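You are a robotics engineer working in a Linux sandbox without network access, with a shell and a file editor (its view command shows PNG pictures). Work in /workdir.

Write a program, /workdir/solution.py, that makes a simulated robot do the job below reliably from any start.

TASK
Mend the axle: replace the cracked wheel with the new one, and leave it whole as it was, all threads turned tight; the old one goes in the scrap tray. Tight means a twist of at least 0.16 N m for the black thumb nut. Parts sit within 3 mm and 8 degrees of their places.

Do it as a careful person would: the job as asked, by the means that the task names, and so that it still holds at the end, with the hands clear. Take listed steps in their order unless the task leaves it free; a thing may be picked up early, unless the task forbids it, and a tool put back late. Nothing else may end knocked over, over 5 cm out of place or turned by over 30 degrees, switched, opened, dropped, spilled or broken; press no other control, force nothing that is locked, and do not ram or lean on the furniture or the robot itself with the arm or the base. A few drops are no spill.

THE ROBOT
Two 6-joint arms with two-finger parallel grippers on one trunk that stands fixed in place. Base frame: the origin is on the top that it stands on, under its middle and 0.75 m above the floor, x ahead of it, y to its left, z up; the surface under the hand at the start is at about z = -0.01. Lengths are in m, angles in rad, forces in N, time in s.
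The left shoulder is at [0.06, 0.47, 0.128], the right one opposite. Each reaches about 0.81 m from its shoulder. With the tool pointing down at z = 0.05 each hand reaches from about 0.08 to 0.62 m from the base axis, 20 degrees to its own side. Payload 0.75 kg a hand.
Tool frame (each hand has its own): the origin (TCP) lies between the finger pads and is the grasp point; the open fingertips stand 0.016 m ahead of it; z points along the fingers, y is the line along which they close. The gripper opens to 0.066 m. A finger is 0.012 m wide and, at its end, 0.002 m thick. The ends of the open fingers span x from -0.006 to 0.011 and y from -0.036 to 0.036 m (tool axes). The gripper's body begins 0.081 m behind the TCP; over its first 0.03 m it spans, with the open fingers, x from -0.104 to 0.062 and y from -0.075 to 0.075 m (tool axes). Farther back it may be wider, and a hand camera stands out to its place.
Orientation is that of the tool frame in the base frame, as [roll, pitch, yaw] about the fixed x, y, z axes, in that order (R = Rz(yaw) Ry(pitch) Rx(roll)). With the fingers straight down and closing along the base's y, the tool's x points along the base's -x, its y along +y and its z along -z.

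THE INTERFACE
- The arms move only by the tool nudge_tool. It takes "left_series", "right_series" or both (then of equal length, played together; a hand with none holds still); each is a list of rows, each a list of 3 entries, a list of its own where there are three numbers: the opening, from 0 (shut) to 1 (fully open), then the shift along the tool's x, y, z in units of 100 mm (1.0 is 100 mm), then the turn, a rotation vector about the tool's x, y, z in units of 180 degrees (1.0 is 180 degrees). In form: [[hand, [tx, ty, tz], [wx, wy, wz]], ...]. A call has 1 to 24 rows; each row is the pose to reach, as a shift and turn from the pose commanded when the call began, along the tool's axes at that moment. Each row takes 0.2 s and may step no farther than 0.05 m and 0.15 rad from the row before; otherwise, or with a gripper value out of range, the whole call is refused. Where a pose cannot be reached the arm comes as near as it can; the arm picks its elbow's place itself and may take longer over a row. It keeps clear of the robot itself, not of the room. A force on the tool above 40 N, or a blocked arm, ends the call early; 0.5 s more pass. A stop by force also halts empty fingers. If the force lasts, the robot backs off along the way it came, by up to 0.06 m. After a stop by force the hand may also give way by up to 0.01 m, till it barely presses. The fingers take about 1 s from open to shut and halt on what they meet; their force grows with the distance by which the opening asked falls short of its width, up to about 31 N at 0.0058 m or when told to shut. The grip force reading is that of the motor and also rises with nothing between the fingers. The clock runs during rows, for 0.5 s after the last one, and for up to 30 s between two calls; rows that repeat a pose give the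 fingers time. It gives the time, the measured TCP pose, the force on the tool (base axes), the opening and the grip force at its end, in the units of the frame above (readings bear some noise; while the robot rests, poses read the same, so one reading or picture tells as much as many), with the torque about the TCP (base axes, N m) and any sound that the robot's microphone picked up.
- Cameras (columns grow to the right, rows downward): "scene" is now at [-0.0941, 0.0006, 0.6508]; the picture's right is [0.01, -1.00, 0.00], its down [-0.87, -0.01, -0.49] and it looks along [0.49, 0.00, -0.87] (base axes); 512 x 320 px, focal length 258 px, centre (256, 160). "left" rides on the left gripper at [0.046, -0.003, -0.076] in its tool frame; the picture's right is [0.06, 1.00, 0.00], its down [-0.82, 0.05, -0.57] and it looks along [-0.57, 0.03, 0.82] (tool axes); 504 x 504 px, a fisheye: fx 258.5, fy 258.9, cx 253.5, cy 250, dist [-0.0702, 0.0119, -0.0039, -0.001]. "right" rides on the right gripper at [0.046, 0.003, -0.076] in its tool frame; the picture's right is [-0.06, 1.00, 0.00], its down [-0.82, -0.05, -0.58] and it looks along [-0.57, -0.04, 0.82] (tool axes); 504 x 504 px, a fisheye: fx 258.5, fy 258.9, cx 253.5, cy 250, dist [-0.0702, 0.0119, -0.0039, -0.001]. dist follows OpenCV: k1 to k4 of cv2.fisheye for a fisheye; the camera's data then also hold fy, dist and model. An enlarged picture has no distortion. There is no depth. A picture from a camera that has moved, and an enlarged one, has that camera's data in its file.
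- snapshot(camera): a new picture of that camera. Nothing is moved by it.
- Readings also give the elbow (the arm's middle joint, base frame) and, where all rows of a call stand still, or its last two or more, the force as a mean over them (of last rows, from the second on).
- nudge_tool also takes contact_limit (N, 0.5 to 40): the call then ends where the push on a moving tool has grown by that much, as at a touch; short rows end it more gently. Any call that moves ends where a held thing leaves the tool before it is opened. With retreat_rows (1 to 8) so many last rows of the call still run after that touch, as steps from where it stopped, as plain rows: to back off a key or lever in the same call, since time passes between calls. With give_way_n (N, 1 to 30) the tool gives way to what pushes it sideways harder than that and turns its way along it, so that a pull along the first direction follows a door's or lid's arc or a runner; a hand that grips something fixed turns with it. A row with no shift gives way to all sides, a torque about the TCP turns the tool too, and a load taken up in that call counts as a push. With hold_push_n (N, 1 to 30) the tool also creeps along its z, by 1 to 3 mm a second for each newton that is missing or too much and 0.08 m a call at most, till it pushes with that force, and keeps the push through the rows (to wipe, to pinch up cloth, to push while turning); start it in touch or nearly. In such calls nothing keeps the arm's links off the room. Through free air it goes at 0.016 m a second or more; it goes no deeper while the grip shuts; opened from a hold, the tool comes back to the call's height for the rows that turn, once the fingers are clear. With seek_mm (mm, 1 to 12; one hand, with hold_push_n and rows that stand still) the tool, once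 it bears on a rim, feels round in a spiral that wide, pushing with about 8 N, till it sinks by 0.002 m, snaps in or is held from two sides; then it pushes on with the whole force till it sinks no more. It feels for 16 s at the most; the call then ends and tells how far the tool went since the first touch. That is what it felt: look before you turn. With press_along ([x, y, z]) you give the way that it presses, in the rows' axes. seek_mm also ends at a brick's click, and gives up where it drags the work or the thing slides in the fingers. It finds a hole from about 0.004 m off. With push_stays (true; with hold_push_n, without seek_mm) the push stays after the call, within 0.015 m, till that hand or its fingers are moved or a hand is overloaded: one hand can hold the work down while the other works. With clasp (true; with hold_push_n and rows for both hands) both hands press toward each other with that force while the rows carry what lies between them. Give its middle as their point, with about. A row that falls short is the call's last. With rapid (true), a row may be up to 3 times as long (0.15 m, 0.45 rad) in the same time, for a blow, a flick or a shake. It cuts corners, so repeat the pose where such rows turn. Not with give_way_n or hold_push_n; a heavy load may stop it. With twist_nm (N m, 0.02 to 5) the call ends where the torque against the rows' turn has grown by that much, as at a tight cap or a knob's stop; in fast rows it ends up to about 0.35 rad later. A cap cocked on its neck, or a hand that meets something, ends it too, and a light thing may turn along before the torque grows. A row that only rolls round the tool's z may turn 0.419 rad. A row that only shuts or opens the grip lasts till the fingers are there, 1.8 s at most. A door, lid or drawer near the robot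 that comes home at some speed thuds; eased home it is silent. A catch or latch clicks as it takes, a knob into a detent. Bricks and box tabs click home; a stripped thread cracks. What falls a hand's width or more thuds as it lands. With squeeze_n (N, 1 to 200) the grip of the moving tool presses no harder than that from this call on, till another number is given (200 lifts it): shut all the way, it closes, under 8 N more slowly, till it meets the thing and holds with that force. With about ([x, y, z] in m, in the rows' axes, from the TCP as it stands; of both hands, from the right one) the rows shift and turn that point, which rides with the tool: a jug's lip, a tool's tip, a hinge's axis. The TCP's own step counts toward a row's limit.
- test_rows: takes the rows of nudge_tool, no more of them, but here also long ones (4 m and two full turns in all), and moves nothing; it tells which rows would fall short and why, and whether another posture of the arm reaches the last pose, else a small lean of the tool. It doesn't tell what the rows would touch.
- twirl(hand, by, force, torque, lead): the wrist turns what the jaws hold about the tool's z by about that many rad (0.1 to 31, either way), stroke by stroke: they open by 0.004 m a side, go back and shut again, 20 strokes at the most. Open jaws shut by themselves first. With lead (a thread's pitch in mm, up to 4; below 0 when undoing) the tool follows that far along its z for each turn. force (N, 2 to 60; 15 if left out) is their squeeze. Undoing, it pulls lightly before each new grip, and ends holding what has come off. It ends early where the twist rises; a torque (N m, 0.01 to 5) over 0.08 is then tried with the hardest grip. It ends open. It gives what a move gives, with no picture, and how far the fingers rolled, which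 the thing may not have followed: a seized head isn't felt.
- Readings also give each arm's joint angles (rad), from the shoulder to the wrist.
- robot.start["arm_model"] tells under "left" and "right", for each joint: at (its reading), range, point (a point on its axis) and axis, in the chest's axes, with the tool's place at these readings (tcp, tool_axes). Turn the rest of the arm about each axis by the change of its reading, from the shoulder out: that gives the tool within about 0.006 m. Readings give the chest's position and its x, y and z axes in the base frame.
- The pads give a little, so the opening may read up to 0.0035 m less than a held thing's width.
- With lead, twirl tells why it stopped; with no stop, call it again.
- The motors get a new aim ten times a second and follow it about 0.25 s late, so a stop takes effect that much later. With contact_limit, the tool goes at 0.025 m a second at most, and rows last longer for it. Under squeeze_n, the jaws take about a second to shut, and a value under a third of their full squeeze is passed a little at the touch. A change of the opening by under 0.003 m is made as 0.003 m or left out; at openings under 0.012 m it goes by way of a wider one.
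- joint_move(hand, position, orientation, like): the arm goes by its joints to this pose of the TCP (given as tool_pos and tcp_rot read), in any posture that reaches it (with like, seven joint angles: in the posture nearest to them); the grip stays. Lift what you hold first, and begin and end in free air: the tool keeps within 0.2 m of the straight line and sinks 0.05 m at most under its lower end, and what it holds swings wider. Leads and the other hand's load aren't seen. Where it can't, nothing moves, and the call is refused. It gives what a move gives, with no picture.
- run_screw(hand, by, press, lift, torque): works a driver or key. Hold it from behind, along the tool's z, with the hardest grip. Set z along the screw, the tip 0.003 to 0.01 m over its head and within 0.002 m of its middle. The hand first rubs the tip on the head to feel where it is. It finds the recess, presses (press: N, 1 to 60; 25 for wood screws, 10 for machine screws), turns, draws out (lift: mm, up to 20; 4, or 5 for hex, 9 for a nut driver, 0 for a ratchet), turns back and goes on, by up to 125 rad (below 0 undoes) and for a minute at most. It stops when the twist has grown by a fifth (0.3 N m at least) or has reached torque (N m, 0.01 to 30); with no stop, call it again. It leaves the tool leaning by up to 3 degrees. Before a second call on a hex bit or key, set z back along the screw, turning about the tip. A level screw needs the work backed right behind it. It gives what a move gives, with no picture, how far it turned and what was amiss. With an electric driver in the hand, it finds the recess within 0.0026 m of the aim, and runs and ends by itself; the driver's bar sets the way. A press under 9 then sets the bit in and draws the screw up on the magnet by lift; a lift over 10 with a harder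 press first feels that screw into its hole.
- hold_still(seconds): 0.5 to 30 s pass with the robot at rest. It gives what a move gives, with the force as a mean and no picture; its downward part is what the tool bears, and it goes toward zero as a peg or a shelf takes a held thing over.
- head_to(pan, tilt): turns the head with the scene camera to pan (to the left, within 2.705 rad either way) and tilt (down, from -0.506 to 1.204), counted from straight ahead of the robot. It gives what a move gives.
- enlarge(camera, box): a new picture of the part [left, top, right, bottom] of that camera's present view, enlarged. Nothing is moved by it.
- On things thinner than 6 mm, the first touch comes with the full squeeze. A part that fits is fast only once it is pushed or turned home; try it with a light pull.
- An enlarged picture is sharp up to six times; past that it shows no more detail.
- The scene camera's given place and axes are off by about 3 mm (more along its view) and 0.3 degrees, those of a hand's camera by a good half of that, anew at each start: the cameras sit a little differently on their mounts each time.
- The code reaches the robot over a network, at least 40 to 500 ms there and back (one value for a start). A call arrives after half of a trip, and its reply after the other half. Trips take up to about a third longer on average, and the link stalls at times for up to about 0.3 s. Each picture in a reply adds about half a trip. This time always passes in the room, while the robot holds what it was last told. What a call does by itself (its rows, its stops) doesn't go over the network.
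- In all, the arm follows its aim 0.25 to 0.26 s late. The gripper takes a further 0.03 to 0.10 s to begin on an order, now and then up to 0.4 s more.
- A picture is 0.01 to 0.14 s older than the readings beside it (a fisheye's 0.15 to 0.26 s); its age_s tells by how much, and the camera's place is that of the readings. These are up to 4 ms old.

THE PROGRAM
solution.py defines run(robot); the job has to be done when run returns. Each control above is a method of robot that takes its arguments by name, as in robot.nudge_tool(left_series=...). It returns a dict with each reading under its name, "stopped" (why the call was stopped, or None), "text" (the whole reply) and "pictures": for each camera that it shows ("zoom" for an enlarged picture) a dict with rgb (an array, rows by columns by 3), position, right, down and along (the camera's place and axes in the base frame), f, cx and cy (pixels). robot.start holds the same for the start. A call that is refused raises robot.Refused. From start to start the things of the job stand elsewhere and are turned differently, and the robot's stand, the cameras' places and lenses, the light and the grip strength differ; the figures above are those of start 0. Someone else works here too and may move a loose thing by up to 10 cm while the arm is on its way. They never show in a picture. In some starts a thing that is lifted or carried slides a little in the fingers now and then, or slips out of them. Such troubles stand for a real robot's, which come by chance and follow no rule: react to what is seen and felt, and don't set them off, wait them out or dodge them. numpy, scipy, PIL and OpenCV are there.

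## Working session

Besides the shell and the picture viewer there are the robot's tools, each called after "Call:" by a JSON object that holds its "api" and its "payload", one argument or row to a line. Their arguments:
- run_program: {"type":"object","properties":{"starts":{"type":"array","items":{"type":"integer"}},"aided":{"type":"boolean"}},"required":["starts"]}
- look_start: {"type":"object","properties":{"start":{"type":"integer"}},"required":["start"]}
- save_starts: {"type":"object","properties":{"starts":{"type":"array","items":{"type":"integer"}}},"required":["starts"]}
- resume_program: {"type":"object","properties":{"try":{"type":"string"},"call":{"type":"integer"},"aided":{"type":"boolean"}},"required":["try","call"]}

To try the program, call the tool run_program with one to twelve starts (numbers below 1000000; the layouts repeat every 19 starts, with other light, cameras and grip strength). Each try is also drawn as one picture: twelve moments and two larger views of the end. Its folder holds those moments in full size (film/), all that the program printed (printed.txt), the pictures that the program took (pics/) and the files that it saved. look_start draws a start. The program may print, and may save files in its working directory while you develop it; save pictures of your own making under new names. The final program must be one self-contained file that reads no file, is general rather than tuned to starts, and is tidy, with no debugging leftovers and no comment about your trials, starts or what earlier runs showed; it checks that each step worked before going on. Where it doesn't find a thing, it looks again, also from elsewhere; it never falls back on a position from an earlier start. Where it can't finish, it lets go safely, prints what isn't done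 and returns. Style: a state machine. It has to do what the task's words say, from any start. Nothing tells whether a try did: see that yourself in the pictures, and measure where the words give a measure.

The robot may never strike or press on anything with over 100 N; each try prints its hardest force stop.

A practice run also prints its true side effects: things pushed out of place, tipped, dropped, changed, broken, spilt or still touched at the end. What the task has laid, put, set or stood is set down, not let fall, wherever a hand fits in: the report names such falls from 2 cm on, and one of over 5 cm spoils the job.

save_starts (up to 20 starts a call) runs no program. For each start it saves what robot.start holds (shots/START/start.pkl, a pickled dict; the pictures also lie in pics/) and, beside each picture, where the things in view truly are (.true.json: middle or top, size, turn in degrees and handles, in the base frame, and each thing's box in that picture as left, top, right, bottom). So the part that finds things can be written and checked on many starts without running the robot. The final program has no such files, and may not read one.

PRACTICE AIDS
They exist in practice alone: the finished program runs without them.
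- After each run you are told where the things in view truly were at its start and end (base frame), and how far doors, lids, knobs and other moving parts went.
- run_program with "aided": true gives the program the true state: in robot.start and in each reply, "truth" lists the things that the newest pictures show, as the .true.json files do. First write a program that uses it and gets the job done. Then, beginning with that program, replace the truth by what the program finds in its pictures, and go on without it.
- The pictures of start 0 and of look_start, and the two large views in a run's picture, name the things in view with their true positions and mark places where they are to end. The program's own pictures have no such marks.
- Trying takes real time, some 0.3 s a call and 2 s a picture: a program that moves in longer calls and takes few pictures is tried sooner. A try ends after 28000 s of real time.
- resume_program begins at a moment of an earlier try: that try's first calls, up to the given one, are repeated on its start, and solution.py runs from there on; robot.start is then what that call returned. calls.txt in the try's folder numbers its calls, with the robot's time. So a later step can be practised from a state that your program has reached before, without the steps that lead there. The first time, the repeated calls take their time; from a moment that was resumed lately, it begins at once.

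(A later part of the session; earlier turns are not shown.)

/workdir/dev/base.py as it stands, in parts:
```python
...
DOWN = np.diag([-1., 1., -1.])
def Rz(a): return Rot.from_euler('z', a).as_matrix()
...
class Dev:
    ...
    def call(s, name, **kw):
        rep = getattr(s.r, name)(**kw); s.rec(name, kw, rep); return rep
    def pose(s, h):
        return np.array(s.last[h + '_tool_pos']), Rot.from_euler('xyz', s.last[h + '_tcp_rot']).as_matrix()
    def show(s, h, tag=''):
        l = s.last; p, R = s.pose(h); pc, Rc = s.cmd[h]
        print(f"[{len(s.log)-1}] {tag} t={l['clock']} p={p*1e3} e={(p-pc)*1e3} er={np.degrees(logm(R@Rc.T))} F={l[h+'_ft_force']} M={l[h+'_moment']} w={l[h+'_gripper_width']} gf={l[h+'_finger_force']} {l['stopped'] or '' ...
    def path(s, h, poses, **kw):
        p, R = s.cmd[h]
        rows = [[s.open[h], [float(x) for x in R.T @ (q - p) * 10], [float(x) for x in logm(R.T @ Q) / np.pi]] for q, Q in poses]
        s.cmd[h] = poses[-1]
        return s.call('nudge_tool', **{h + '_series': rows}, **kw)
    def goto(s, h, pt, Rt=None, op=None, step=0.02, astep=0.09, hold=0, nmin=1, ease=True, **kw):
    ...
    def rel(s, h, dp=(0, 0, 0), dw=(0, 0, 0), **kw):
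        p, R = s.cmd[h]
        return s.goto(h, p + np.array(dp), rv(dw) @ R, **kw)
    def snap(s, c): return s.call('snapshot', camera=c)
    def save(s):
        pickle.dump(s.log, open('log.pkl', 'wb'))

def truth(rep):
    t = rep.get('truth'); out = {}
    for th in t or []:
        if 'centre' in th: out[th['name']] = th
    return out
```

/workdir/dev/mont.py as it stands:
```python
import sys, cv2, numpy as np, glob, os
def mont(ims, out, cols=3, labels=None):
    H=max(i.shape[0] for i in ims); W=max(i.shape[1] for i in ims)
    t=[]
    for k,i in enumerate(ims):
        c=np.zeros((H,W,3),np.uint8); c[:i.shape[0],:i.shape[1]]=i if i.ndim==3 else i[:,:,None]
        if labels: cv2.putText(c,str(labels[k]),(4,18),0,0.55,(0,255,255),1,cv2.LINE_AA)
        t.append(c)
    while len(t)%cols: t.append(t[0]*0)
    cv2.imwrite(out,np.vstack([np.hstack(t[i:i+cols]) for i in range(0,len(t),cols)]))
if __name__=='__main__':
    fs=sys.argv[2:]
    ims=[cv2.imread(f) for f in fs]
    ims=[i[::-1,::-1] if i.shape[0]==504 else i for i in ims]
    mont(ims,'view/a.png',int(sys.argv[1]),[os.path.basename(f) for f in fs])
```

```bash
cd /workdir; cat $(ls -d runs/* | tail -1)/printed.txt | sed 's/ M=.*//'
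```

```text
[2]  t=6.0 p=[267.  -31.2 198.5] e=[ 0.  -4.2 -0.5] er=[-0.49  0.11  0.03] F=[-3.5, -8.9, -3.0]
[3] hold t=7.6 p=[267.  -31.1 198.5] e=[ 0.  -4.1 -0.5] er=[-0.49  0.11  0.03] F=[-3.6, -9.1, -3.3]
[4] hold t=9.2 p=[267.  -31.1 198.5] e=[ 0.  -4.1 -0.5] er=[-0.49  0.11  0.03] F=[-3.9, -8.0, -2.9]
[5] hold t=10.8 p=[267.  -31.1 198.5] e=[ 0.  -4.1 -0.5] er=[-0.49  0.11  0.03] F=[-3.2, -8.9, -2.8]
[6] step 0 1 t=11.6 p=[268.  -29.1 199.1] e=[ 0.  -2.1  0.1] er=[-0.32  0.   -0.03] F=[-4.6, -7.4, -3.3]
[7] step 0 1 t=12.3 p=[268.3 -28.6 198.8] e=[-0.7 -1.6 -0.2] er=[-0.32  0.   -0.03] F=[-3.9, -9.8, -3.0]
[8] step 0 1 t=13.2 p=[268.5 -28.5 198.5] e=[-1.5 -1.5 -0.5] er=[-0.32  0.   -0.03] F=[-3.8, -8.8, -3.8]
[9] step 0 1 t=14.0 p=[268.5 -27.9 199.3] e=[-2.5 -0.9  0.3] er=[-0.32  0.   -0.03] F=[-3.7, -7.3, -3.4]
[10] step 0 1 t=14.8 p=[269.  -27.4 198.3] e=[-3.  -0.4 -0.7] er=[-0.32 -0.    0.09] F=[-4.6, -8.6, -3.4]
[11] step 0 1 t=15.6 p=[269.5 -27.6 198.8] e=[-3.5 -0.6 -0.2] er=[-0.32  0.11  0.09] F=[-4.8, -7.1, -4.2]
[12] step 0 -1 t=16.5 p=[269.6 -27.  199.1] e=[-2.4 -0.   0.1] er=[-0.32  0.11  0.09] F=[-5.3, -8.5, -4.8]
[13] step 0 -1 t=17.3 p=[269.8 -26.6 199.2] e=[-1.2  0.4  0.2] er=[-0.32 -0.    0.09] F=[-1.6, -1.6, 0.1]
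[14] step 0 -1 t=18.1 p=[269.8 -26.5 199.2] e=[-0.2  0.5  0.2] er=[-0.21 -0.    0.09] F=[-0.6, -2.0, 0.9]
[15] step 0 -1 t=18.9 p=[270.1 -26.5 199.4] e=[1.1 0.5 0.4] er=[-0.21 -0.    0.09] F=[1.1, 0.6, 0.4]
[16] step 0 -1 t=19.7 p=[270.2 -26.4 199.4] e=[2.2 0.6 0.4] er=[-0.09 -0.    0.09] F=[-0.3, 0.7, 1.2]
[17] step 0 -1 t=20.4 p=[270.2 -26.3 198.8] e=[ 3.2  0.7 -0.2] er=[-0.09 -0.    0.02] F=[2.5, 4.6, 2.4]
[18] step 1 1 t=21.3 p=[269.4 -25.9 198.6] e=[ 2.4  0.1 -0.4] er=[-0.15 -0.    0.02] F=[-0.9, -2.0, -0.2]
[19] step 1 1 t=22.1 p=[269.4 -25.9 198.6] e=[ 2.4 -0.9 -0.4] er=[-0.15 -0.    0.02] F=[-0.2, -2.2, -0.7]
[20] step 1 1 t=22.9 p=[269.2 -26.7 198.6] e=[ 2.2 -2.7 -0.4] er=[-0.38  0.11 -0.02] F=[-3.1, -7.9, -3.8]
[21] step 1 1 t=23.7 p=[269.5 -25.4 198.9] e=[ 2.5 -2.4 -0.1] er=[-0.32  0.   -0.03] F=[-4.3, -8.8, -2.9]
[22] step 1 1 t=24.5 p=[269.2 -24.4 199.1] e=[ 2.2 -2.4  0.1] er=[-0.32  0.   -0.03] F=[-3.7, -9.7, -3.7]
[23] step 1 1 t=25.3 p=[268.6 -24.3 198.6] e=[ 1.6 -3.3 -0.4] er=[-0.38  0.11  0.02] F=[-3.4, -9.9, -2.4]
[24] step 1 -1 t=26.1 p=[269.  -23.1 199. ] e=[ 2.  -1.1  0. ] er=[-0.21  0.   -0.03] F=[-0.4, -0.6, -0.2]
[25] step 1 -1 t=26.9 p=[269.1 -23.1 199. ] e=[ 2.1 -0.1  0. ] er=[-0.21  0.   -0.03] F=[-0.4, -1.3, -0.4]
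[26] step 1 -1 t=27.7 p=[269.1 -23.1 197.8] e=[ 2.1  0.9 -1.2] er=[-0.32  0.   -0.03] F=[3.4, 6.0, 2.2]
[27] step 1 -1 t=28.5 p=[268.8 -24.1 195.3] e=[ 1.8  0.9 -3.7] er=[-0.49  0.11 -0.03] F=[4.2, 7.8, 2.2]
[28] step 1 -1 t=29.3 p=[268.2 -24.8 191.9] e=[ 1.2  1.2 -7.1] er=[-0.89  0.29  0.03] F=[4.1, 9.8, 3.2]
[29] step 1 -1 t=30.1 p=[268.  -25.6 191.2] e=[ 1.   1.4 -7.8] er=[-0.89  0.29  0.03] F=[4.7, 9.9, 2.6]
[30] step 2 1 t=30.9 p=[267.8 -26.4 191.3] e=[ 0.8  0.6 -8.7] er=[-1.12  0.4   0.03] F=[1.1, 0.4, -2.0]
[31] step 2 1 t=31.8 p=[267.5 -26.9 191.3] e=[ 0.5  0.1 -9.7] er=[-1.18  0.52  0.03] F=[0.7, 0.8, -2.4]
[32] step 2 1 t=32.6 p=[267.1 -27.4 192.1] e=[ 0.1 -0.4 -9.9] er=[-1.29  0.52 -0.02] F=[-0.8, -1.1, -3.9]
[33] step 2 1 t=33.4 p=[267.4 -27.1 195.6] e=[ 0.4 -0.1 -7.4] er=[-1.18  0.4  -0.02] F=[-1.6, -3.5, -3.2]
[34] step 2 1 t=34.2 p=[267.4 -27.1 195.6] e=[ 0.4 -0.1 -8.4] er=[-1.18  0.4  -0.02] F=[0.2, -1.6, -2.8]
[35] step 2 1 t=35.0 p=[267.2 -27.4 196.1] e=[ 0.2 -0.4 -8.9] er=[-1.18  0.52 -0.02] F=[-2.8, -1.9, -3.6]
[36] step 2 -1 t=35.8 p=[267.4 -27.  196.6] e=[ 0.4 -0.  -7.4] er=[-1.12  0.4  -0.02] F=[-2.2, -4.0, -3.8]
[37] step 2 -1 t=36.6 p=[267.5 -26.8 196.6] e=[ 0.5  0.2 -6.4] er=[-1.12  0.4  -0.02] F=[-0.9, -1.5, -2.4]
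[38] step 2 -1 t=37.4 p=[267.5 -26.8 196.6] e=[ 0.5  0.2 -5.4] er=[-1.12  0.4  -0.02] F=[-0.8, -1.9, -2.5]
[39] step 2 -1 t=38.2 p=[267.9 -25.3 196.8] e=[ 0.9  1.7 -4.2] er=[-0.66  0.23 -0.02] F=[2.9, 6.4, 1.1]
[40] step 2 -1 t=39.0 p=[268.1 -24.8 196.8] e=[ 1.1  2.2 -3.2] er=[-0.49  0.11  0.03] F=[2.6, 6.9, 2.0]
[41] step 2 -1 t=39.8 p=[268.5 -24.5 196.1] e=[ 1.5  2.5 -2.9] er=[-0.49  0.11  0.03] F=[3.0, 7.2, 2.9]
[42] z50 n=2 1 t=40.8 p=[266.2 -29.5 251.3] e=[-0.8 -2.5  2.3] er=[-0.21  0.   -0.09] F=[-4.4, -10.0, -4.7]
[43] hold t=43.4 p=[266.1 -29.5 251.6] e=[-0.9 -2.5  2.6] er=[-0.26  0.   -0.09] F=[-3.6, -9.9, -6.1]
[44] z50 n=2 -1 t=44.4 p=[268.2 -25.1 192.6] e=[ 1.2  1.9 -6.4] er=[-0.89  0.29 -0.03] F=[5.2, 9.7, 3.6]
[45] hold t=47.0 p=[268.2 -25.2 192.1] e=[ 1.2  1.8 -6.9] er=[-0.89  0.29 -0.03] F=[4.3, 9.2, 3.2]
[46] z50 n=5 1 t=48.5 p=[266.9 -28.1 248.6] e=[-0.1 -1.1 -0.4] er=[-0.32  0.   -0.09] F=[-4.5, -10.2, -5.4]
[47] hold t=51.1 p=[266.9 -28.  248.6] e=[-0.1 -1.  -0.4] er=[-0.32  0.   -0.09] F=[-4.6, -10.2, -5.8]
[48] z50 n=5 -1 t=52.7 p=[268.5 -24.5 191.3] e=[ 1.5  2.5 -7.7] er=[-0.89  0.29 -0.03] F=[4.4, 9.7, 2.8]
[49] hold t=55.3 p=[268.5 -24.6 191.3] e=[ 1.5  2.4 -7.7] er=[-0.89  0.29 -0.03] F=[4.5, 10.2, 3.6]
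[50] z50 n=10 1 t=57.9 p=[266.8 -28.4 249.3] e=[-0.2 -1.4  0.3] er=[-0.32 -0.    0.03] F=[-4.6, -10.7, -5.8]
[51] hold t=60.5 p=[266.8 -28.4 249.3] e=[-0.2 -1.4  0.3] er=[-0.32 -0.    0.03] F=[-4.0, -10.9, -5.2]
[52] z50 n=10 -1 t=63.1 p=[268.1 -25.6 191.2] e=[ 1.1  1.4 -7.8] er=[-0.89  0.29 -0.02] F=[5.3, 10.0, 2.6]
[53] hold t=65.7 p=[268.1 -25.6 191.2] e=[ 1.1  1.4 -7.8] er=[-0.89  0.29 -0.02] F=[5.2, 9.3, 2.4]
[54] z50 n=20 1 t=70.3 p=[266.8 -28.3 249. ] e=[-0.2 -1.3  0. ] er=[-0.32  0.11 -0.03] F=[-4.2, -11.2, -4.7]
[55] hold t=72.9 p=[266.8 -28.3 249. ] e=[-0.2 -1.3  0. ] er=[-0.32  0.11 -0.03] F=[-4.6, -10.0, -5.9]
[56] z50 n=20 -1 t=77.5 p=[268.2 -25.1 191.4] e=[ 1.2  1.9 -7.6] er=[-0.89  0.29  0.04] F=[5.5, 9.7, 2.5]
[57] hold t=80.1 p=[268.2 -25.1 191.4] e=[ 1.2  1.9 -7.6] er=[-0.89  0.29  0.04] F=[4.8, 9.3, 2.9]
[58] 40 0 1 t=82.3 p=[305.1 -26.  199.7] e=[-1.9  1.   0.7] er=[-0.32  0.11  0.03] F=[-5.7, -8.6, -4.4]
[59] rows hold t=84.1 p=[305.1 -26.  199.7] e=[-1.9  1.   0.7] er=[-0.32  0.11  0.03] F=[-5.2, -8.8, -3.6]
[60] 40 0 -1 t=86.3 p=[271.1 -26.2 192. ] e=[ 4.1  0.8 -7. ] er=[-0.89  0.29 -0.02] F=[4.5, 9.3, 2.9]
[61] rows hold t=88.1 p=[271.1 -26.2 192. ] e=[ 4.1  0.8 -7. ] er=[-0.89  0.29 -0.02] F=[5.0, 10.0, 3.2]
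[62] 40 1 1 t=90.3 p=[270.2  10.8 198.8] e=[ 3.2 -2.2 -0.2] er=[-0.32  0.11  0.03] F=[-3.9, -11.1, -4.0]
[63] rows hold t=92.1 p=[270.2  10.8 198.8] e=[ 3.2 -2.2 -0.2] er=[-0.32  0.11  0.03] F=[-3.9, -9.9, -3.5]
[64] 40 1 -1 t=94.3 p=[266.  -22.1 191.6] e=[-1.   4.9 -7.4] er=[-0.89  0.29  0.09] F=[4.3, 9.8, 2.3]
[65] rows hold t=96.1 p=[266.  -22.1 191.6] e=[-1.   4.9 -7.4] er=[-0.89  0.29  0.09] F=[4.2, 9.7, 2.6]
```

```bash
cd /workdir && cat > dev/kin.py <<'EOF'
import numpy as np
from scipy.spatial.transform import Rotation as Rot
def rv(v): return Rot.from_rotvec(v).as_matrix()
def logm(R): return Rot.from_matrix(R).as_rotvec()
J=[0,1,3,4,5,6]
class Kin:
    def __init__(s, start, h):
        m=start['arm_model'][h]
        s.at=np.array(m['at'])[J]; s.pt=np.array(m['point'])[J]+start['chest position']; s.ax=np.array(m['axis'])[J]
        s.ax/=np.linalg.norm(s.ax,axis=1)[:,None]
        s.tcp=np.array(m['tcp'])+start['chest position']
        s.R=Rot.from_matrix(np.array(m['tool_axes']).T).as_matrix()
    def fk(s,q,jac=False):
        R=np.eye(3); t=np.zeros(3); A=[];P=[]
        for i in range(6):
            A.append(R@s.ax[i]); P.append(R@s.pt[i]+t)
            Q=rv(s.ax[i]*(q[i]-s.at[i]))
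            t=t+R@(s.pt[i]-Q@s.pt[i]); R=R@Q
        p=R@s.tcp+t; R=R@s.R
        if not jac: return p,R
        A=np.array(A);P=np.array(P)
        return p,R,np.vstack([np.cross(A,p-P).T,A.T])
    def ik(s,p,R,q):
        q=np.array(q,float)
        for _ in range(20):
            a,B,Jm=s.fk(q,True)
            e=np.r_[p-a,logm(R@B.T)]
            q=q+np.linalg.solve(Jm,e)
            if np.abs(e).max()<1e-7: break
        return q
EOF
cat > /tmp/a.py <<'EOF'
import sys; sys.path.insert(0,'dev')
from kin import *
import pickle
np.set_printoptions(precision=1, suppress=True, linewidth=200)
L=pickle.load(open('runs/005_start0/log.pkl','rb'))
h='right'; K=Kin(L[0][2],h); prev=None
for i,(n,kw,rep,cmd,last) in enumerate(L):
    q=np.array(last[h+'_joint angles'])[J]
    p=np.array(last[h+'_tool_pos']); R=Rot.from_euler('xyz',last[h+'_tcp_rot']).as_matrix()
    a,B,Jm=K.fk(q,True)
    qm=K.ik(p,R,q); qc=K.ik(*cmd[h],q)
    tau=Jm.T@np.r_[last[h+'_ft_force'],last[h+'_moment']]
    if prev is None: prev=qc
    if n=='hold_still': continue
    print(i,'fk',(a-p)*1e3,'dqc',(qc-prev)*1e3,'err',(qm-qc)*1e3,'tau',np.round(tau,2).tolist())
    prev=qc
EOF
python3 /tmp/a.py
```

```text
0 fk [0.1 0.1 0.5] dqc [0. 0. 0. 0. 0. 0.] err [0. 0. 0. 0. 0. 0.] tau [0.05, -0.04, 0.06, 0.04, 0.07, -0.01]
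1 fk [0.1 0.2 0.5] dqc [ 0.  0. -0.  0.  0.  0.] err [ 0.1  1.8 -2.4 -0.3  5.1 -0. ] tau [0.28, 0.23, 0.19, 0.09, -0.04, -0.02]
2 fk [ 0.1 -0.  -0.1] dqc [  88.5  276.6 -102.8   -0.9 -196.    94.8] err [-2.9 -9.7 17.5 -1.9  0.8 -3.7] tau [-0.26, 0.82, 2.56, -0.1, 1.94, -0.05]
6 fk [0.2 0.1 0.1] dqc [-1.9  1.9 -3.2 -0.   1.2 -1.8] err [-0.9 -4.   6.3 -2.4  2.8 -0.5] tau [0.47, 0.89, 2.34, 0.17, 1.62, 0.02]
7 fk [-0.  -0.1 -0.2] dqc [-1.8  2.  -3.2 -0.   1.3 -1.8] err [ 0.9 -3.5  6.4 -2.4  2.1  1.2] tau [-0.32, 0.65, 2.59, -0.12, 2.03, 0.0]
8 fk [-0.2 -0.2  0.1] dqc [-1.8  2.  -3.2 -0.   1.3 -1.8] err [ 2.4 -4.8  9.5 -2.4  0.3  2.8] tau [-0.21, 1.18, 2.74, -0.07, 1.91, 0.05]
9 fk [-0.  -0.5 -0.2] dqc [-1.8  2.  -3.3 -0.   1.3 -1.8] err [ 4.8 -3.9  5.4 -2.4  3.5  5.1] tau [0.03, 1.02, 2.32, 0.06, 1.57, 0.08]
10 fk [-0.1 -0.1  0.2] dqc [-1.8  2.  -3.3 -0.   1.3 -1.8] err [ 6.1 -3.3  7.8 -2.4  0.5  4.3] tau [0.19, 0.93, 2.59, 0.11, 1.89, 0.05]
11 fk [ 0.1 -0.5 -0. ] dqc [-1.8  2.  -3.3 -0.   1.3 -1.8] err [ 6.2 -4.1  7.5 -0.6  2.5  4.5] tau [0.59, 1.35, 2.56, 0.25, 1.58, 0.04]
12 fk [ 0.5 -0.1 -0.5] dqc [ 1.8 -2.   3.3  0.  -1.3  1.8] err [ 4.7  0.7 -1.5 -0.6  6.7  3. ] tau [0.55, 1.62, 3.04, 0.22, 1.94, 0.01]
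13 fk [ 0.5 -0.2 -0.3] dqc [ 1.8 -2.   3.3  0.  -1.3  1.8] err [ 3.5  4.1 -7.4 -2.4  8.4  1.7] tau [0.34, -0.12, 0.4, 0.12, 0.5, 0.03]
14 fk [ 0.5 -0.3 -0.3] dqc [ 1.8 -2.   3.3  0.  -1.3  1.8] err [ 1.4  4.8 -8.6 -1.5  7.  -0.3] tau [-0.14, -0.55, 0.11, -0.06, 0.45, -0.01]
15 fk [ 0.2 -0.3 -0.5] dqc [ 1.8 -2.   3.2  0.  -1.3  1.8] err [ -1.    7.5 -13.7  -1.6   9.4  -2.7] tau [-0.36, -0.08, -0.24, -0.14, -0.15, -0.0]
16 fk [ 0.2 -0.1 -0.5] dqc [ 1.8 -2.   3.2  0.  -1.3  1.8] err [ -3.3   8.4 -15.1  -0.7   8.2  -4.9] tau [0.32, -0.52, -0.41, 0.14, -0.07, -0.04]
17 fk [ 0.3  0.1 -0.2] dqc [ 1.9 -1.9  3.2  0.  -1.2  1.8] err [ -5.   10.4 -16.5  -0.7   7.5  -5.5] tau [-0.08, -0.7, -1.48, -0.04, -0.94, -0.06]
18 fk [ 0.1 -0.2 -0.6] dqc [ 0.9  4.2 -6.8  0.   2.7  0.9] err [ -3.9   7.1 -10.3  -1.1   5.6  -4.4] tau [0.08, -0.11, 0.37, -0.0, 0.38, -0.1]
19 fk [-0.1 -0.6 -0.6] dqc [ 0.9  4.2 -6.9  0.   2.7  0.9] err [-4.8  2.9 -3.4 -1.1  2.9 -5.3] tau [-0.31, 0.12, 0.48, -0.12, 0.34, -0.06]
20 fk [-0.1 -0.3 -0.6] dqc [ 0.9  4.2 -7.   0.   2.7  0.9] err [-6.  -0.9  2.9 -1.   4.9 -5.7] tau [-0.2, 1.2, 2.47, -0.06, 1.62, -0.08]
21 fk [ 0.2 -0.2  0.2] dqc [ 0.9  4.2 -7.   0.   2.8  0.9] err [-5.7 -0.6  1.3 -2.4  4.4 -5.4] tau [0.13, 0.67, 2.41, 0.04, 1.89, -0.06]
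22 fk [-0.2 -0.4  0.2] dqc [ 0.9  4.3 -7.1  0.   2.8  0.9] err [-5.1 -1.1  1.4 -2.4  4.7 -4.8] tau [-0.32, 1.0, 2.72, -0.13, 1.98, -0.06]
23 fk [ 0.5 -0.3  0.5] dqc [ 0.8  4.3 -7.2  0.   2.8  0.9] err [-5.4 -4.8  9.3 -1.   2.3 -5.9] tau [-0.5, 0.44, 2.42, -0.25, 2.07, -0.06]
24 fk [ 0.7 -0.4 -0.1] dqc [-0.8 -4.3  7.2 -0.  -2.8 -0.9] err [-4.   2.3 -3.9 -1.5  4.8 -3.6] tau [0.09, 0.13, 0.26, -0.01, 0.22, -0.04]
25 fk [ 0.6 -0.4 -0.1] dqc [-0.9 -4.3  7.1 -0.  -2.8 -0.9] err [ -3.3   6.8 -11.3  -1.5   7.7  -2.9] tau [-0.11, 0.05, 0.29, -0.04, 0.21, 0.02]
26 fk [ 0.5 -0.6 -0.6] dqc [-0.9 -4.2  7.  -0.  -2.8 -0.9] err [ -2.1  12.1 -16.   -2.4   9.   -1.8] tau [-0.24, -0.53, -1.71, -0.11, -1.29, -0.02]
27 fk [ 0.5 -0.2 -0.5] dqc [-0.9 -4.2  7.  -0.  -2.7 -0.9] err [-1.8 13.5 -9.8 -1.8  5.  -1.4] tau [-0.24, -0.42, -2.06, -0.08, -1.69, -0.0]
28 fk [ 0.6 -0.5 -0.4] dqc [-0.9 -4.2  6.9 -0.  -2.7 -0.9] err [-0.3 19.  -7.4 -2.1  4.7 -1. ] tau [0.23, -0.85, -2.71, 0.08, -2.06, -0.01]
29 fk [ 0.4 -0.5  0.1] dqc [-0.9 -4.2  6.8 -0.  -2.7 -0.9] err [ 0.2 19.1 -5.2 -2.1  2.4 -0.4] tau [-0.01, -0.54, -2.61, -0.02, -2.14, -0.01]
30 fk [ 0.3 -0.4 -0.3] dqc [ 0.   0.5 -4.2  0.   3.7  0. ] err [-0.2 19.  -2.  -2.   3.7 -0.8] tau [-0.4, 0.96, 0.37, -0.16, -0.25, 0.0]
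31 fk [ 0.5 -0.2 -0.3] dqc [ 0.   0.5 -4.2  0.   3.7  0. ] err [-0.6 17.4  4.  -0.6  1.1 -1.2] tau [-0.16, 1.15, 0.44, -0.06, -0.3, 0.02]
32 fk [ 0.6 -0.2 -0.2] dqc [ 0.   0.5 -4.2  0.   3.7  0. ] err [ 0.  16.   7.  -1.4  1.3  0.2] tau [0.12, 1.72, 1.28, 0.08, 0.15, 0.01]
33 fk [ 0.4 -0.2 -0.1] dqc [ 0.   0.6 -4.3  0.   3.7  0. ] err [ 0.1 16.5 -2.2 -2.4  7.3  0.2] tau [0.0, 1.26, 1.54, -0.0, 0.71, -0.02]
34 fk [ 0.4 -0.2 -0.1] dqc [ 0.   0.6 -4.3  0.   3.7  0. ] err [ 0.1 15.9  2.1 -2.4  3.6  0.2] tau [-0.4, 1.27, 1.04, -0.18, 0.25, -0.02]
35 fk [ 0.5 -0.4  0. ] dqc [ 0.   0.6 -4.3  0.   3.7  0. ] err [-0.5 14.7  5.8 -0.6  2.  -0.2] tau [0.83, 1.52, 1.5, 0.34, 0.52, 0.01]
36 fk [ 0.4 -0.5  0.1] dqc [-0.  -0.6  4.3 -0.  -3.7 -0. ] err [ 0.1 16.  -1.4 -2.   6.1  0.2] tau [0.16, 1.47, 1.8, 0.07, 0.82, -0.02]
37 fk [ 0.5 -0.3  0.1] dqc [-0.  -0.6  4.3 -0.  -3.7 -0. ] err [ 0.  17.6 -7.5 -2.  10.5  0.2] tau [0.1, 1.09, 1.03, 0.02, 0.37, -0.01]
38 fk [ 0.5 -0.3  0.1] dqc [-0.  -0.6  4.3 -0.  -3.7 -0. ] err [  0.   18.2 -11.7  -2.   14.3   0.2] tau [-0.01, 1.15, 1.15, -0.05, 0.47, -0.03]
39 fk [ 0.7 -0.5 -0.1] dqc [-0.  -0.5  4.2 -0.  -3.7 -0. ] err [  0.3  18.  -15.6  -1.3   9.7   0.6] tau [0.02, -0.0, -1.44, 0.04, -1.34, 0.03]
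40 fk [ 0.8 -0.3 -0.1] dqc [-0.  -0.5  4.2 -0.  -3.7 -0. ] err [  0.6  17.7 -18.5  -1.8   9.4  -0.2] tau [0.26, -0.4, -1.74, 0.13, -1.39, 0.02]
41 fk [ 0.5 -0.4 -0. ] dqc [-0.  -0.5  4.2 -0.  -3.7 -0. ] err [  0.1  19.9 -23.1  -1.8  11.8  -0.7] tau [0.18, -0.83, -2.1, 0.06, -1.49, -0.01]
42 fk [ 0.  -0.4  0.4] dqc [   0.    55.7 -264.     0.   208.3    0.2] err [-0.1 -7.4  4.6 -1.6  6.   1. ] tau [-0.08, 0.94, 2.5, -0.06, 2.19, -0.04]
44 fk [ 0.6 -0.3  0.1] dqc [  -0.   -55.7  264.    -0.  -208.3   -0.2] err [  0.3  22.2 -15.   -2.1   9.1   0.6] tau [-0.26, -1.0, -2.87, -0.11, -2.12, -0.03]
46 fk [-0.  -0.4 -0.3] dqc [   0.    55.7 -264.     0.   208.3    0.2] err [ 0.2 -1.   3.1 -2.5  3.   1. ] tau [-0.15, 1.24, 2.69, -0.03, 2.16, 0.03]
48 fk [ 0.5 -0.4 -0.2] dqc [  -0.   -55.7  264.    -0.  -208.3   -0.2] err [  0.2  24.7 -14.9  -2.1   6.4   0.6] tau [-0.01, -0.65, -2.59, 0.04, -2.06, 0.08]
50 fk [ 0.1 -0.1 -1. ] dqc [   0.    55.7 -264.     0.   208.3    0.2] err [ 0.1 -1.5  1.6 -2.5  5.  -1.2] tau [-0.19, 1.38, 2.86, -0.07, 2.26, 0.01]
52 fk [ 0.3 -0.5  0.1] dqc [  -0.   -55.7  264.    -0.  -208.3   -0.2] err [ 0.  19.3 -5.5 -2.1  2.5  0.2] tau [-0.25, -0.5, -2.65, -0.15, -2.19, -0.02]
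54 fk [ 0.1 -0.2 -0.2] dqc [   0.    55.7 -264.     0.   208.3    0.2] err [-0.5 -0.5  0.9 -0.6  5.5 -0.1] tau [-0.42, 0.8, 2.57, -0.16, 2.33, -0.04]
56 fk [ 0.5 -0.4  0.2] dqc [  -0.   -55.7  264.    -0.  -208.3   -0.2] err [  0.3  21.6 -10.1  -2.1   4.7  -0.6] tau [-0.42, -0.43, -2.55, -0.21, -2.12, -0.0]
58 fk [ 0.6 -0.6 -0.9] dqc [ -71.5   90.  -151.1   -0.    61.1  -71.4] err [  4.6   6.8 -14.   -1.   13.1   3.8] tau [0.35, 1.48, 2.8, 0.12, 2.03, 0.07]
59 fk [ 0.7 -0.4 -0.3] dqc [ 0.  0. -0. -0.  0.  0.] err [  4.6   6.8 -14.   -1.   13.1   3.8] tau [0.08, 1.03, 2.5, -0.01, 1.97, 0.06]
60 fk [ 0.4 -0.4  0.1] dqc [ 71.5 -90.  151.1   0.  -61.1  71.4] err [ -6.   23.  -14.4  -2.2   7.6  -5.8] tau [0.01, -0.7, -2.56, -0.03, -1.99, -0.04]
61 fk [ 0.4 -0.4  0.1] dqc [0. 0. 0. 0. 0. 0.] err [ -6.   23.  -14.4  -2.2   7.6  -5.8] tau [-0.01, -0.8, -2.79, -0.03, -2.16, -0.09]
62 fk [-0.1 -0.3 -0. ] dqc [  32.2  204.  -351.9    0.   147.9   32.3] err [-7.1  2.9 -4.5 -0.4  7.5 -7.8] tau [-0.37, 1.18, 2.52, -0.13, 2.25, -0.09]
63 fk [-0.1 -0.3 -0. ] dqc [ 0. -0.  0. -0. -0.  0.] err [-7.1  2.9 -4.5 -0.4  7.5 -7.8] tau [-0.1, 1.12, 2.36, -0.02, 2.15, -0.1]
64 fk [ 0.3 -0.4  0.1] dqc [ -32.2 -204.   351.9   -0.  -147.9  -32.3] err [  6.8  30.1 -24.8  -2.   11.    5. ] tau [0.02, -0.38, -2.42, 0.04, -2.06, 0.08]
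65 fk [ 0.3 -0.4  0.1] dqc [0. 0. 0. 0. 0. 0.] err [  6.8  30.1 -24.8  -2.   11.    5. ] tau [0.09, -0.54, -2.5, 0.01, -2.04, 0.03]
```

```bash
cd /workdir && cat >> dev/base.py <<'EOF'

SH = {'left': np.array([0.06, 0.47, 0.128]), 'right': np.array([0.06, -0.47, 0.128])}
def lean_R(h, p, lean, yaw=0.):
    a = np.arctan2(p[1] - SH[h][1], p[0] - SH[h][0])
    return Rz(a + yaw) @ rv([0, -lean, 0]) @ DOWN

def project(pic, P):
    Q = (np.atleast_2d(P) - pic['position']) @ np.array([pic['right'], pic['down'], pic['along']]).T
    if pic.get('model') == 'fisheye':
        r = np.hypot(Q[:, 0], Q[:, 1]); th = np.arctan2(r, Q[:, 2]); k = pic['dist']
        s = th * (1 + k[0] * th**2 + k[1] * th**4 + k[2] * th**6 + k[3] * th**8) / np.maximum(r, 1e-9)
    else:
        s = 1 / Q[:, 2]
    return np.c_[pic['cx'] + pic['f'] * Q[:, 0] * s, pic['cy'] + pic.get('fy', pic['f']) * Q[:, 1] * s]

def cam_now(d, h):
    s = d.log[0][2]; p0 = np.array(s[h + '_tool_pos']); R0 = Rot.from_euler('xyz', s[h + '_tcp_rot']).as_matrix()
    p, R = d.pose(h); pic = dict(s['pictures'][h]); M = R @ R0.T
    pic['position'] = p + M @ (pic['position'] - p0)
    for k in ('right', 'down', 'along'): pic[k] = M @ pic[k]
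    return pic

def zoom_at(d, h, P, rad):
    pic = cam_now(d, h); u = project(pic, P)[0]; r = rad / np.linalg.norm(P - pic['position']) * 258
    box = np.clip([u[0] - r, u[1] - r, u[0] + r, u[1] + r], 0, 504)
    return d.call('enlarge', camera=h, box=[int(b) for b in box])
EOF
cat > dev/e3.py <<'EOF'
def run(robot):
    d = Dev(robot)
    try:
        T = truth(robot.start)
        c = np.array(T['blue axle cap']['centre']); w = np.array(T['cracked wheel']['centre']); nw = np.array(T['new wheel']['centre'])
        d.goto('left', [0.28, 0.36, 0.28], DOWN)
        for h in ['right', 'left']:
            u = c - SH[h]; u[2] = 0; u /= np.linalg.norm(u); v = np.cross([0, 0, 1], u)
            R0 = lean_R(h, c, 0); p0 = c + [0, 0, 0.045]
            if h == 'left': R0 = lean_R(h, c, 0.3)
            d.goto(h, p0 + [0, 0, 0.03] - u * 0.03, R0)
            for off in [u, -u, v, -v, np.array([0, 0, 1.]), np.array([0, 0, -0.6])]:
                d.goto(h, p0 + off * 0.015, R0, nmin=3); d.goto(h, p0, R0, nmin=4); d.show(h); d.snap(h); zoom_at(d, h, w + [0, 0, 0.02], 0.08)
            for dw in [u, -u, v, -v, np.array([0, 0, 1.]), np.array([0, 0, -1.])]:
                d.goto(h, p0, rv(dw * 0.1) @ R0, nmin=3); d.goto(h, p0, R0, nmin=4); d.show(h); d.snap(h); zoom_at(d, h, w + [0, 0, 0.02], 0.08)
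            for yaw in [-2.2, -1.5, -0.75, 0.75, 1.5, 2.2]:
                d.goto(h, p0 - u * 0.02, lean_R(h, c, 0, yaw)); d.show(h); d.snap(h); zoom_at(d, h, w + [0, 0, 0.02], 0.08)
            d.goto(h, p0, R0)
            for lean, du, dv, dz in [(0.3, 0, 0, 0.0), (0.6, 0, 0, 0), (0.3, -0.04, 0, 0.08), (0, -0.08, 0, 0.08), (0, -0.08, 0.05, 0.0), (0, -0.08, -0.05, 0), (0, -0.14, 0, 0), (0.4, -0.12, 0, -0.05), (0.6, -0.12, 0, -0.105)]:
                d.goto(h, p0 + u * du + v * dv + [0, 0, dz], lean_R(h, c, lean)); d.show(h); d.snap(h); zoom_at(d, h, w + [0, 0, 0.02], 0.085)
            zoom_at(d, h, w + [0, 0, 0.04], 0.045)
            d.rel(h, [0, 0, 0.12])
            if h == 'left':
                for lean in [0, 0.5]:
                    d.goto(h, nw + [0, 0, 0.07], lean_R(h, nw, lean)); d.snap(h); zoom_at(d, h, nw, 0.085); zoom_at(d, h, nw + [0, 0, 0.02], 0.03)
                d.rel(h, [0, 0, 0.12])
            p = np.array([0.28, 0.36 * np.sign(SH[h][1]), 0.25]); d.goto(h, p, lean_R(h, p, 0))
    finally:
        d.save()
EOF
cat dev/base.py dev/e3.py > solution.py
```

```text
(no output)
```

Call:
{"api": "run_program", "payload": {
  "starts": [15,34],
  "aided": true
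}}

```text
start 15: the program ran to its end; ended at 173 s after 210 calls; force stops 0; side effects: none; picture: runs/006_start15/film.png
truly, at the start (base frame, m): new wheel middle [0.173, 0.299, 0.015], turned 111.0 degrees; red dust shield middle [0.243, 0.002, 0.101], turned -90.0 degrees; black thumb nut middle [0.243, 0.002, 0.123], turned -90.0 degrees; blue axle cap middle [0.243, 0.002, 0.143], turned -90.0 degrees; cracked wheel middle [0.243, 0.002, 0.075], turned -90.0 degrees; scrap tray top [0.167, -0.232, -0.002], turned -75.0 degrees; scrap tray middle [0.167, -0.232, 0.01], turned -75.0 degrees; wheel leaflet middle [0.606, 0.039, 0.127], turned -91.0 degrees
truly, at the end (base frame, m): new wheel middle [0.173, 0.299, 0.015], turned 111.0 degrees; red dust shield middle [0.243, 0.002, 0.101], turned -90.0 degrees; steel spacer middle [0.243, 0.002, 0.11], turned -90.0 degrees; black thumb nut middle [0.243, 0.002, 0.123], turned -90.0 degrees; blue axle cap middle [0.243, 0.002, 0.143], turned -90.0 degrees; cracked wheel middle [0.243, 0.002, 0.075], turned -90.0 degrees; scrap tray top [0.167, -0.232, -0.002], turned -75.0 degrees; scrap tray middle [0.167, -0.232, 0.01], turned -75.0 degrees
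 gf=0.1 
[140]  t=115.5 p=[244.1   5.1 186.7] e=[ 1.1  3.1 -1.3] er=[ 0.18 -0.14  0.32] F=[-2.1, 6.5, -2.4] M=[-0.07, -0.05, 0.02] w=0.0661 gf=0.1 
[144]  t=118.1 p=[239.6   3.4 187.1] e=[-3.4  1.4 -0.9] er=[0.39 0.12 0.27] F=[-1.7, 5.0, -1.2] M=[0.0, -0.02, 0.04] w=0.0661 gf=0.0 
[148]  t=120.8 p=[244.7   4.  187.5] e=[ 1.7  2.  -0.5] er=[ 0.16 -0.26 -0.28] F=[-0.2, 3.1, -0.5] M=[0.08, 0.02, -0.04] w=0.0661 gf=0.0 
[152]  t=127.1 p=[238.   22.5 188.7] e=[2.28 1.87 0.7 ] er=[ 0.17 -0.16  0.89] F=[-1.7, 6.1, -2.2] M=[0.08, -0.03, 0.05] w=0.0661 gf=0.0 
[155]  t=129.4 p=[238.4  21.5 188.3] e=[2.68 0.87 0.3 ] er=[ 0.09 -0.27 -0.2 ] F=[0.0, 0.0, 1.0] M=[0.1, 0.02, -0.05] w=0.0661 gf=0.1 
[158]  t=131.9 p=[238.3  21.9 187. ] e=[ 2.58  1.27 -1.  ] er=[ 0.45 -0.28 -0.2 ] F=[0.1, 0.6, -0.4] M=[-0.01, 0.03, -0.04] w=0.0661 gf=0.1 
[161]  t=136.2 p=[238.1  21.3 188.6] e=[2.38 0.67 0.6 ] er=[ 0.24 -0.24 -0.32] F=[-0.2, 2.4, -0.7] M=[0.06, -0.01, -0.06] w=0.0661 gf=0.1 
[164]  t=138.7 p=[238.8  19.9 188.2] e=[ 3.08 -0.73  0.2 ] er=[-0.19 -0.48 -0.19] F=[1.8, -4.4, 2.3] M=[0.08, -0.01, -0.09] w=0.0661 gf=0.0 
[167]  t=141.0 p=[238.5  20.8 187.5] e=[ 2.78  0.17 -0.5 ] er=[ 0.13 -0.33 -0.31] F=[1.8, -2.7, 1.8] M=[0.08, -0.05, -0.05] w=0.0661 gf=0.0 
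[172]  t=148.1 p=[241.1   0.7 181. ] e=[-1.9 -1.3 -7. ] er=[1.   0.12 0.1 ] F=[1.0, -5.3, 0.3] M=[0.1, -0.02, 0.08] w=0.0661 gf=0.1 
[175]  t=149.6 p=[241.2   0.1 182.3] e=[-1.8 -1.9 -5.7] er=[ 0.94  0.28 -0.21] F=[1.3, -6.8, 1.3] M=[0.04, 0.03, 0.02] w=0.0661 gf=0.0 
[178]  t=151.5 p=[227.2  41.3 267.8] e=[-1.23  2.05 -0.2 ] er=[ 0.09 -0.23  0.22] F=[-2.1, 7.4, -4.1] M=[-0.07, -0.01, 0.04] w=0.0661 gf=0.0 
[181]  t=153.0 p=[212.5  77.3 267.9] e=[-1.37  0.79 -0.1 ] er=[ 0.22 -0.26  0.26] F=[-2.9, 6.6, -4.1] M=[-0.03, -0.03, 0.01] w=0.0661 gf=0.0 
[184]  t=154.7 p=[260.6  92.7 184.8] e=[ 0.17 -2.02 -3.2 ] er=[0.41 0.06 0.03] F=[3.1, -5.4, 1.8] M=[0.08, 0.03, 0.08] w=0.0661 gf=0.1 
[187]  t=156.5 p=[169.8  60.6 185.6] e=[ 2.5  2.3 -2.4] er=[ 0.64 -0.22 -0.03] F=[-0.9, 4.5, -2.4] M=[-0.12, 0.05, -0.08] w=0.0661 gf=0.1 
[190]  t=158.0 p=[191.5 128.6 186.2] e=[-0.52 -3.79 -1.8 ] er=[ 0.36 -0.14  0.03] F=[1.5, -6.7, 1.3] M=[0.07, 0.03, 0.07] w=0.0661 gf=0.0 
[193]  t=160.0 p=[198.4 113.3 135.7] e=[-0.9  -0.46 -2.3 ] er=[ 0.4   0.07 -0.11] F=[1.9, -4.6, 0.3] M=[0.1, 0.09, 0.01] w=0.0661 gf=0.0 
[196]  t=161.4 p=[200.6 112.7  87.7] e=[ 1.3  -1.06  4.7 ] er=[-0.23 -0.52  0.31] F=[1.2, -0.8, 2.8] M=[0.06, 0.03, -0.02] w=0.0661 gf=0.1

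start 34: the program ran to its end; ended at 177 s after 210 calls; force stops 0; side effects: none; picture: runs/006_start34/film.png
truly, at the start (base frame, m): new wheel middle [0.173, 0.299, 0.013], turned 111.0 degrees; red dust shield middle [0.243, 0.002, 0.098], turned -90.0 degrees; black thumb nut middle [0.243, 0.002, 0.12], turned -90.0 degrees; blue axle cap middle [0.243, 0.002, 0.14], turned -90.0 degrees; cracked wheel middle [0.243, 0.002, 0.073], turned -90.0 degrees; scrap tray top [0.167, -0.232, -0.004], turned -75.0 degrees; scrap tray middle [0.167, -0.232, 0.008], turned -75.0 degrees; wheel leaflet middle [0.606, 0.039, 0.124], turned -91.0 degrees
truly, at the end (base frame, m): new wheel middle [0.173, 0.299, 0.013], turned 111.0 degrees; red dust shield middle [0.243, 0.002, 0.098], turned -90.0 degrees; steel spacer middle [0.243, 0.002, 0.108], turned -90.0 degrees; black thumb nut middle [0.243, 0.002, 0.12], turned -90.0 degrees; blue axle cap middle [0.243, 0.002, 0.14], turned -90.0 degrees; cracked wheel middle [0.243, 0.002, 0.073], turned -90.0 degrees; scrap tray top [0.167, -0.232, -0.004], turned -75.0 degrees; scrap tray middle [0.167, -0.232, 0.008], turned -75.0 degrees
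 0.07, -0.07] w=0.066 gf=0.0 
[140]  t=118.7 p=[244.1   5.5 184.8] e=[ 1.1  3.5 -0.2] er=[ 0.45 -0.04  0.43] F=[-1.7, 6.8, -2.0] M=[-0.03, -0.1, -0.02] w=0.066 gf=0.0 
[144]  t=121.5 p=[239.8   3.1 184.4] e=[-3.2  1.1 -0.6] er=[0.41 0.07 0.34] F=[-3.5, 5.7, -3.4] M=[0.05, -0.02, 0.05] w=0.066 gf=0.1 
[148]  t=124.2 p=[244.9   4.5 184.8] e=[ 1.9  2.5 -0.2] er=[ 0.38 -0.18  0.12] F=[0.7, 1.6, 0.0] M=[0.06, 0.0, -0.07] w=0.066 gf=0.0 
[152]  t=130.6 p=[238.   23.3 185.1] e=[2.28 2.67 0.1 ] er=[ 0.31 -0.08  0.6 ] F=[-3.5, 8.5, -3.0] M=[-0.07, 0.0, 0.05] w=0.066 gf=0.1 
[155]  t=133.0 p=[237.9  22.8 185.4] e=[2.18 2.17 0.4 ] er=[ 0.34 -0.09 -0.03] F=[-2.3, 7.0, -3.2] M=[-0.04, 0.01, -0.07] w=0.066 gf=0.1 
[158]  t=135.6 p=[238.5  22.3 185.5] e=[2.78 1.67 0.5 ] er=[ 0.08 -0.25  0.03] F=[-2.2, 4.6, -1.5] M=[-0.04, 0.05, -0.12] w=0.066 gf=0.1 
[161]  t=139.8 p=[237.9  21.6 185.4] e=[2.18 0.97 0.4 ] er=[ 0.06 -0.35 -0.2 ] F=[0.0, 1.9, 0.1] M=[0.06, -0.01, -0.04] w=0.066 gf=0.0 
[164]  t=142.4 p=[238.   21.2 185.1] e=[2.28 0.57 0.1 ] er=[-0.   -0.3  -0.19] F=[0.3, 1.3, -0.1] M=[-0.07, 0.0, -0.08] w=0.066 gf=0.1 
[167]  t=144.8 p=[238.1  21.5 184.4] e=[ 2.38  0.87 -0.6 ] er=[ 0.13 -0.33 -0.08] F=[-0.2, 1.7, -0.2] M=[-0.08, -0.03, -0.08] w=0.066 gf=0.1 
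[172]  t=152.0 p=[241.8   0.1 179. ] e=[-1.2 -1.9 -6. ] er=[0.98 0.17 0.09] F=[2.3, -7.9, 2.6] M=[0.1, 0.0, 0.08] w=0.066 gf=0.0 
[175]  t=153.6 p=[241.9   0.1 180. ] e=[-1.1 -1.9 -5. ] er=[ 1.04  0.32 -0.32] F=[2.7, -6.1, 1.0] M=[0.05, 0.07, 0.02] w=0.066 gf=0.1 
[178]  t=155.4 p=[227.1  42.  263.7] e=[-1.33  2.75 -1.3 ] er=[ 0.23 -0.12  0.2 ] F=[-3.2, 7.1, -3.8] M=[-0.05, -0.03, 0.05] w=0.066 gf=0.1 
[181]  t=157.0 p=[212.4  78.3 264.1] e=[-1.47  1.79 -0.9 ] er=[ 0.08 -0.19  0.26] F=[-2.5, 7.4, -3.0] M=[-0.03, -0.07, 0.04] w=0.066 gf=0.0 
[184]  t=158.8 p=[259.3  92.1 187.1] e=[-1.13 -2.62  2.1 ] er=[-0.34 -0.23 -0.03] F=[1.0, -2.6, 1.3] M=[0.06, 0.02, 0.08] w=0.066 gf=0.1 
[187]  t=160.6 p=[167.8  61.2 181.9] e=[ 0.5  2.9 -3.1] er=[ 0.49 -0.15 -0.03] F=[-0.5, 6.2, -2.4] M=[-0.12, 0.01, -0.07] w=0.066 gf=0.1 
[190]  t=162.1 p=[189.6 129.3 184.2] e=[-2.42 -3.09 -0.8 ] er=[ 0.34 -0.09  0.08] F=[1.8, -6.1, 2.1] M=[0.06, 0.0, 0.07] w=0.066 gf=0.0 
[193]  t=164.1 p=[198.7 113.  133.6] e=[-0.6  -0.76 -1.4 ] er=[ 0.3   0.03 -0.05] F=[2.5, -5.5, 0.3] M=[0.04, 0.06, -0.01] w=0.066 gf=0.1 
[196]  t=165.5 p=[199.8 112.8  86. ] e=[ 0.5  -0.96  6.  ] er=[-0.46 -0.56 -0.13] F=[1.4, -0.3, 2.5] M=[0.06, 0.01, -0.01] w=0.066 gf=0.1
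```

```bash
cd /workdir && df -h . | tail -1; du -sh runs; cat > dev/util.py <<'EOF'
import sys, pickle, glob
sys.path.insert(0,'/workdir/dev')
import numpy as np, cv2
from mont import mont
from base import *
def load(run): return pickle.load(open(glob.glob(f'/workdir/runs/{run}/log.pkl')[0],'rb'))
def pics(L):
    out={}
    for i,e in enumerate(L):
        if e[0] in('snapshot','enlarge'):
            out[i]=list(e[2]['pictures'].values())[0]
    return out
def up(p): return np.ascontiguousarray((p['rgb'] if isinstance(p,dict) else p)[::-1,::-1,::-1])
EOF
python3 -c "
import sys; sys.path.insert(0,'dev')
from util import *
L=load('006_start15'); P=pics(L)
k=[195,198,199,203,204,208]
mont([up(P[i]) for i in k],'view/a.png',3,k)
for i in k: print(i,L[i][1],{a:b for a,b in P[i].items() if a!='rgb'})
"
```

```text
/dev/vda        252G  1.7G   80G   3% /
293M	runs
195 {'camera': 'left', 'box': [144, 175, 349, 380]} {'position': array([0.17, 0.18, 0.19]), 'right': array([ 0.91,  0.41, -0.02]), 'down': array([ 0.24, -0.48,  0.85]), 'along': array([ 0.34, -0.77, -0.53]), 'f': 524.6, 'cx': 272.0, 'cy': 176.0, 'age_s': 0.222}
198 {'camera': 'left', 'box': [134, 194, 351, 410]} {'position': array([0.17, 0.19, 0.12]), 'right': array([ 0.91,  0.41, -0.03]), 'down': array([ 0.16, -0.3 ,  0.94]), 'along': array([ 0.38, -0.86, -0.34]), 'f': 453.8, 'cx': 282.9, 'cy': 117.8, 'age_s': 0.215}
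199 {'camera': 'left', 'box': [184, 269, 300, 385]} {'position': array([0.17, 0.19, 0.12]), 'right': array([ 0.91,  0.41, -0.03]), 'down': array([ 0.16, -0.3 ,  0.94]), 'along': array([ 0.38, -0.86, -0.34]), 'f': 940.1, 'cx': 302.5, 'cy': -69.4, 'age_s': 0.219}
203 {'camera': 'left', 'box': [115, 21, 398, 305]} {'position': array([0.15, 0.33, 0.16]), 'right': array([ 0.8,  0.6, -0. ]), 'down': array([ 0.48, -0.65,  0.59]), 'along': array([ 0.35, -0.47, -0.81]), 'f': 117.5, 'cx': 251.8, 'cy': 251.8, 'age_s': 0.223}
204 {'camera': 'left', 'box': [200, 117, 314, 231]} {'position': array([0.15, 0.33, 0.16]), 'right': array([ 0.8,  0.6, -0. ]), 'down': array([ 0.48, -0.65,  0.59]), 'along': array([ 0.35, -0.47, -0.81]), 'f': 970.5, 'cx': 235.8, 'cy': 575.3, 'age_s': 0.204}
208 {'camera': 'left', 'box': [191, 71, 317, 197]} {'position': array([0.13, 0.36, 0.13]), 'right': array([ 0.8 ,  0.6 , -0.03]), 'down': array([ 0.28, -0.33,  0.9 ]), 'along': array([ 0.53, -0.73, -0.43]), 'f': 728.8, 'cx': 249.8, 'cy': 655.8, 'age_s': 0.211}
```

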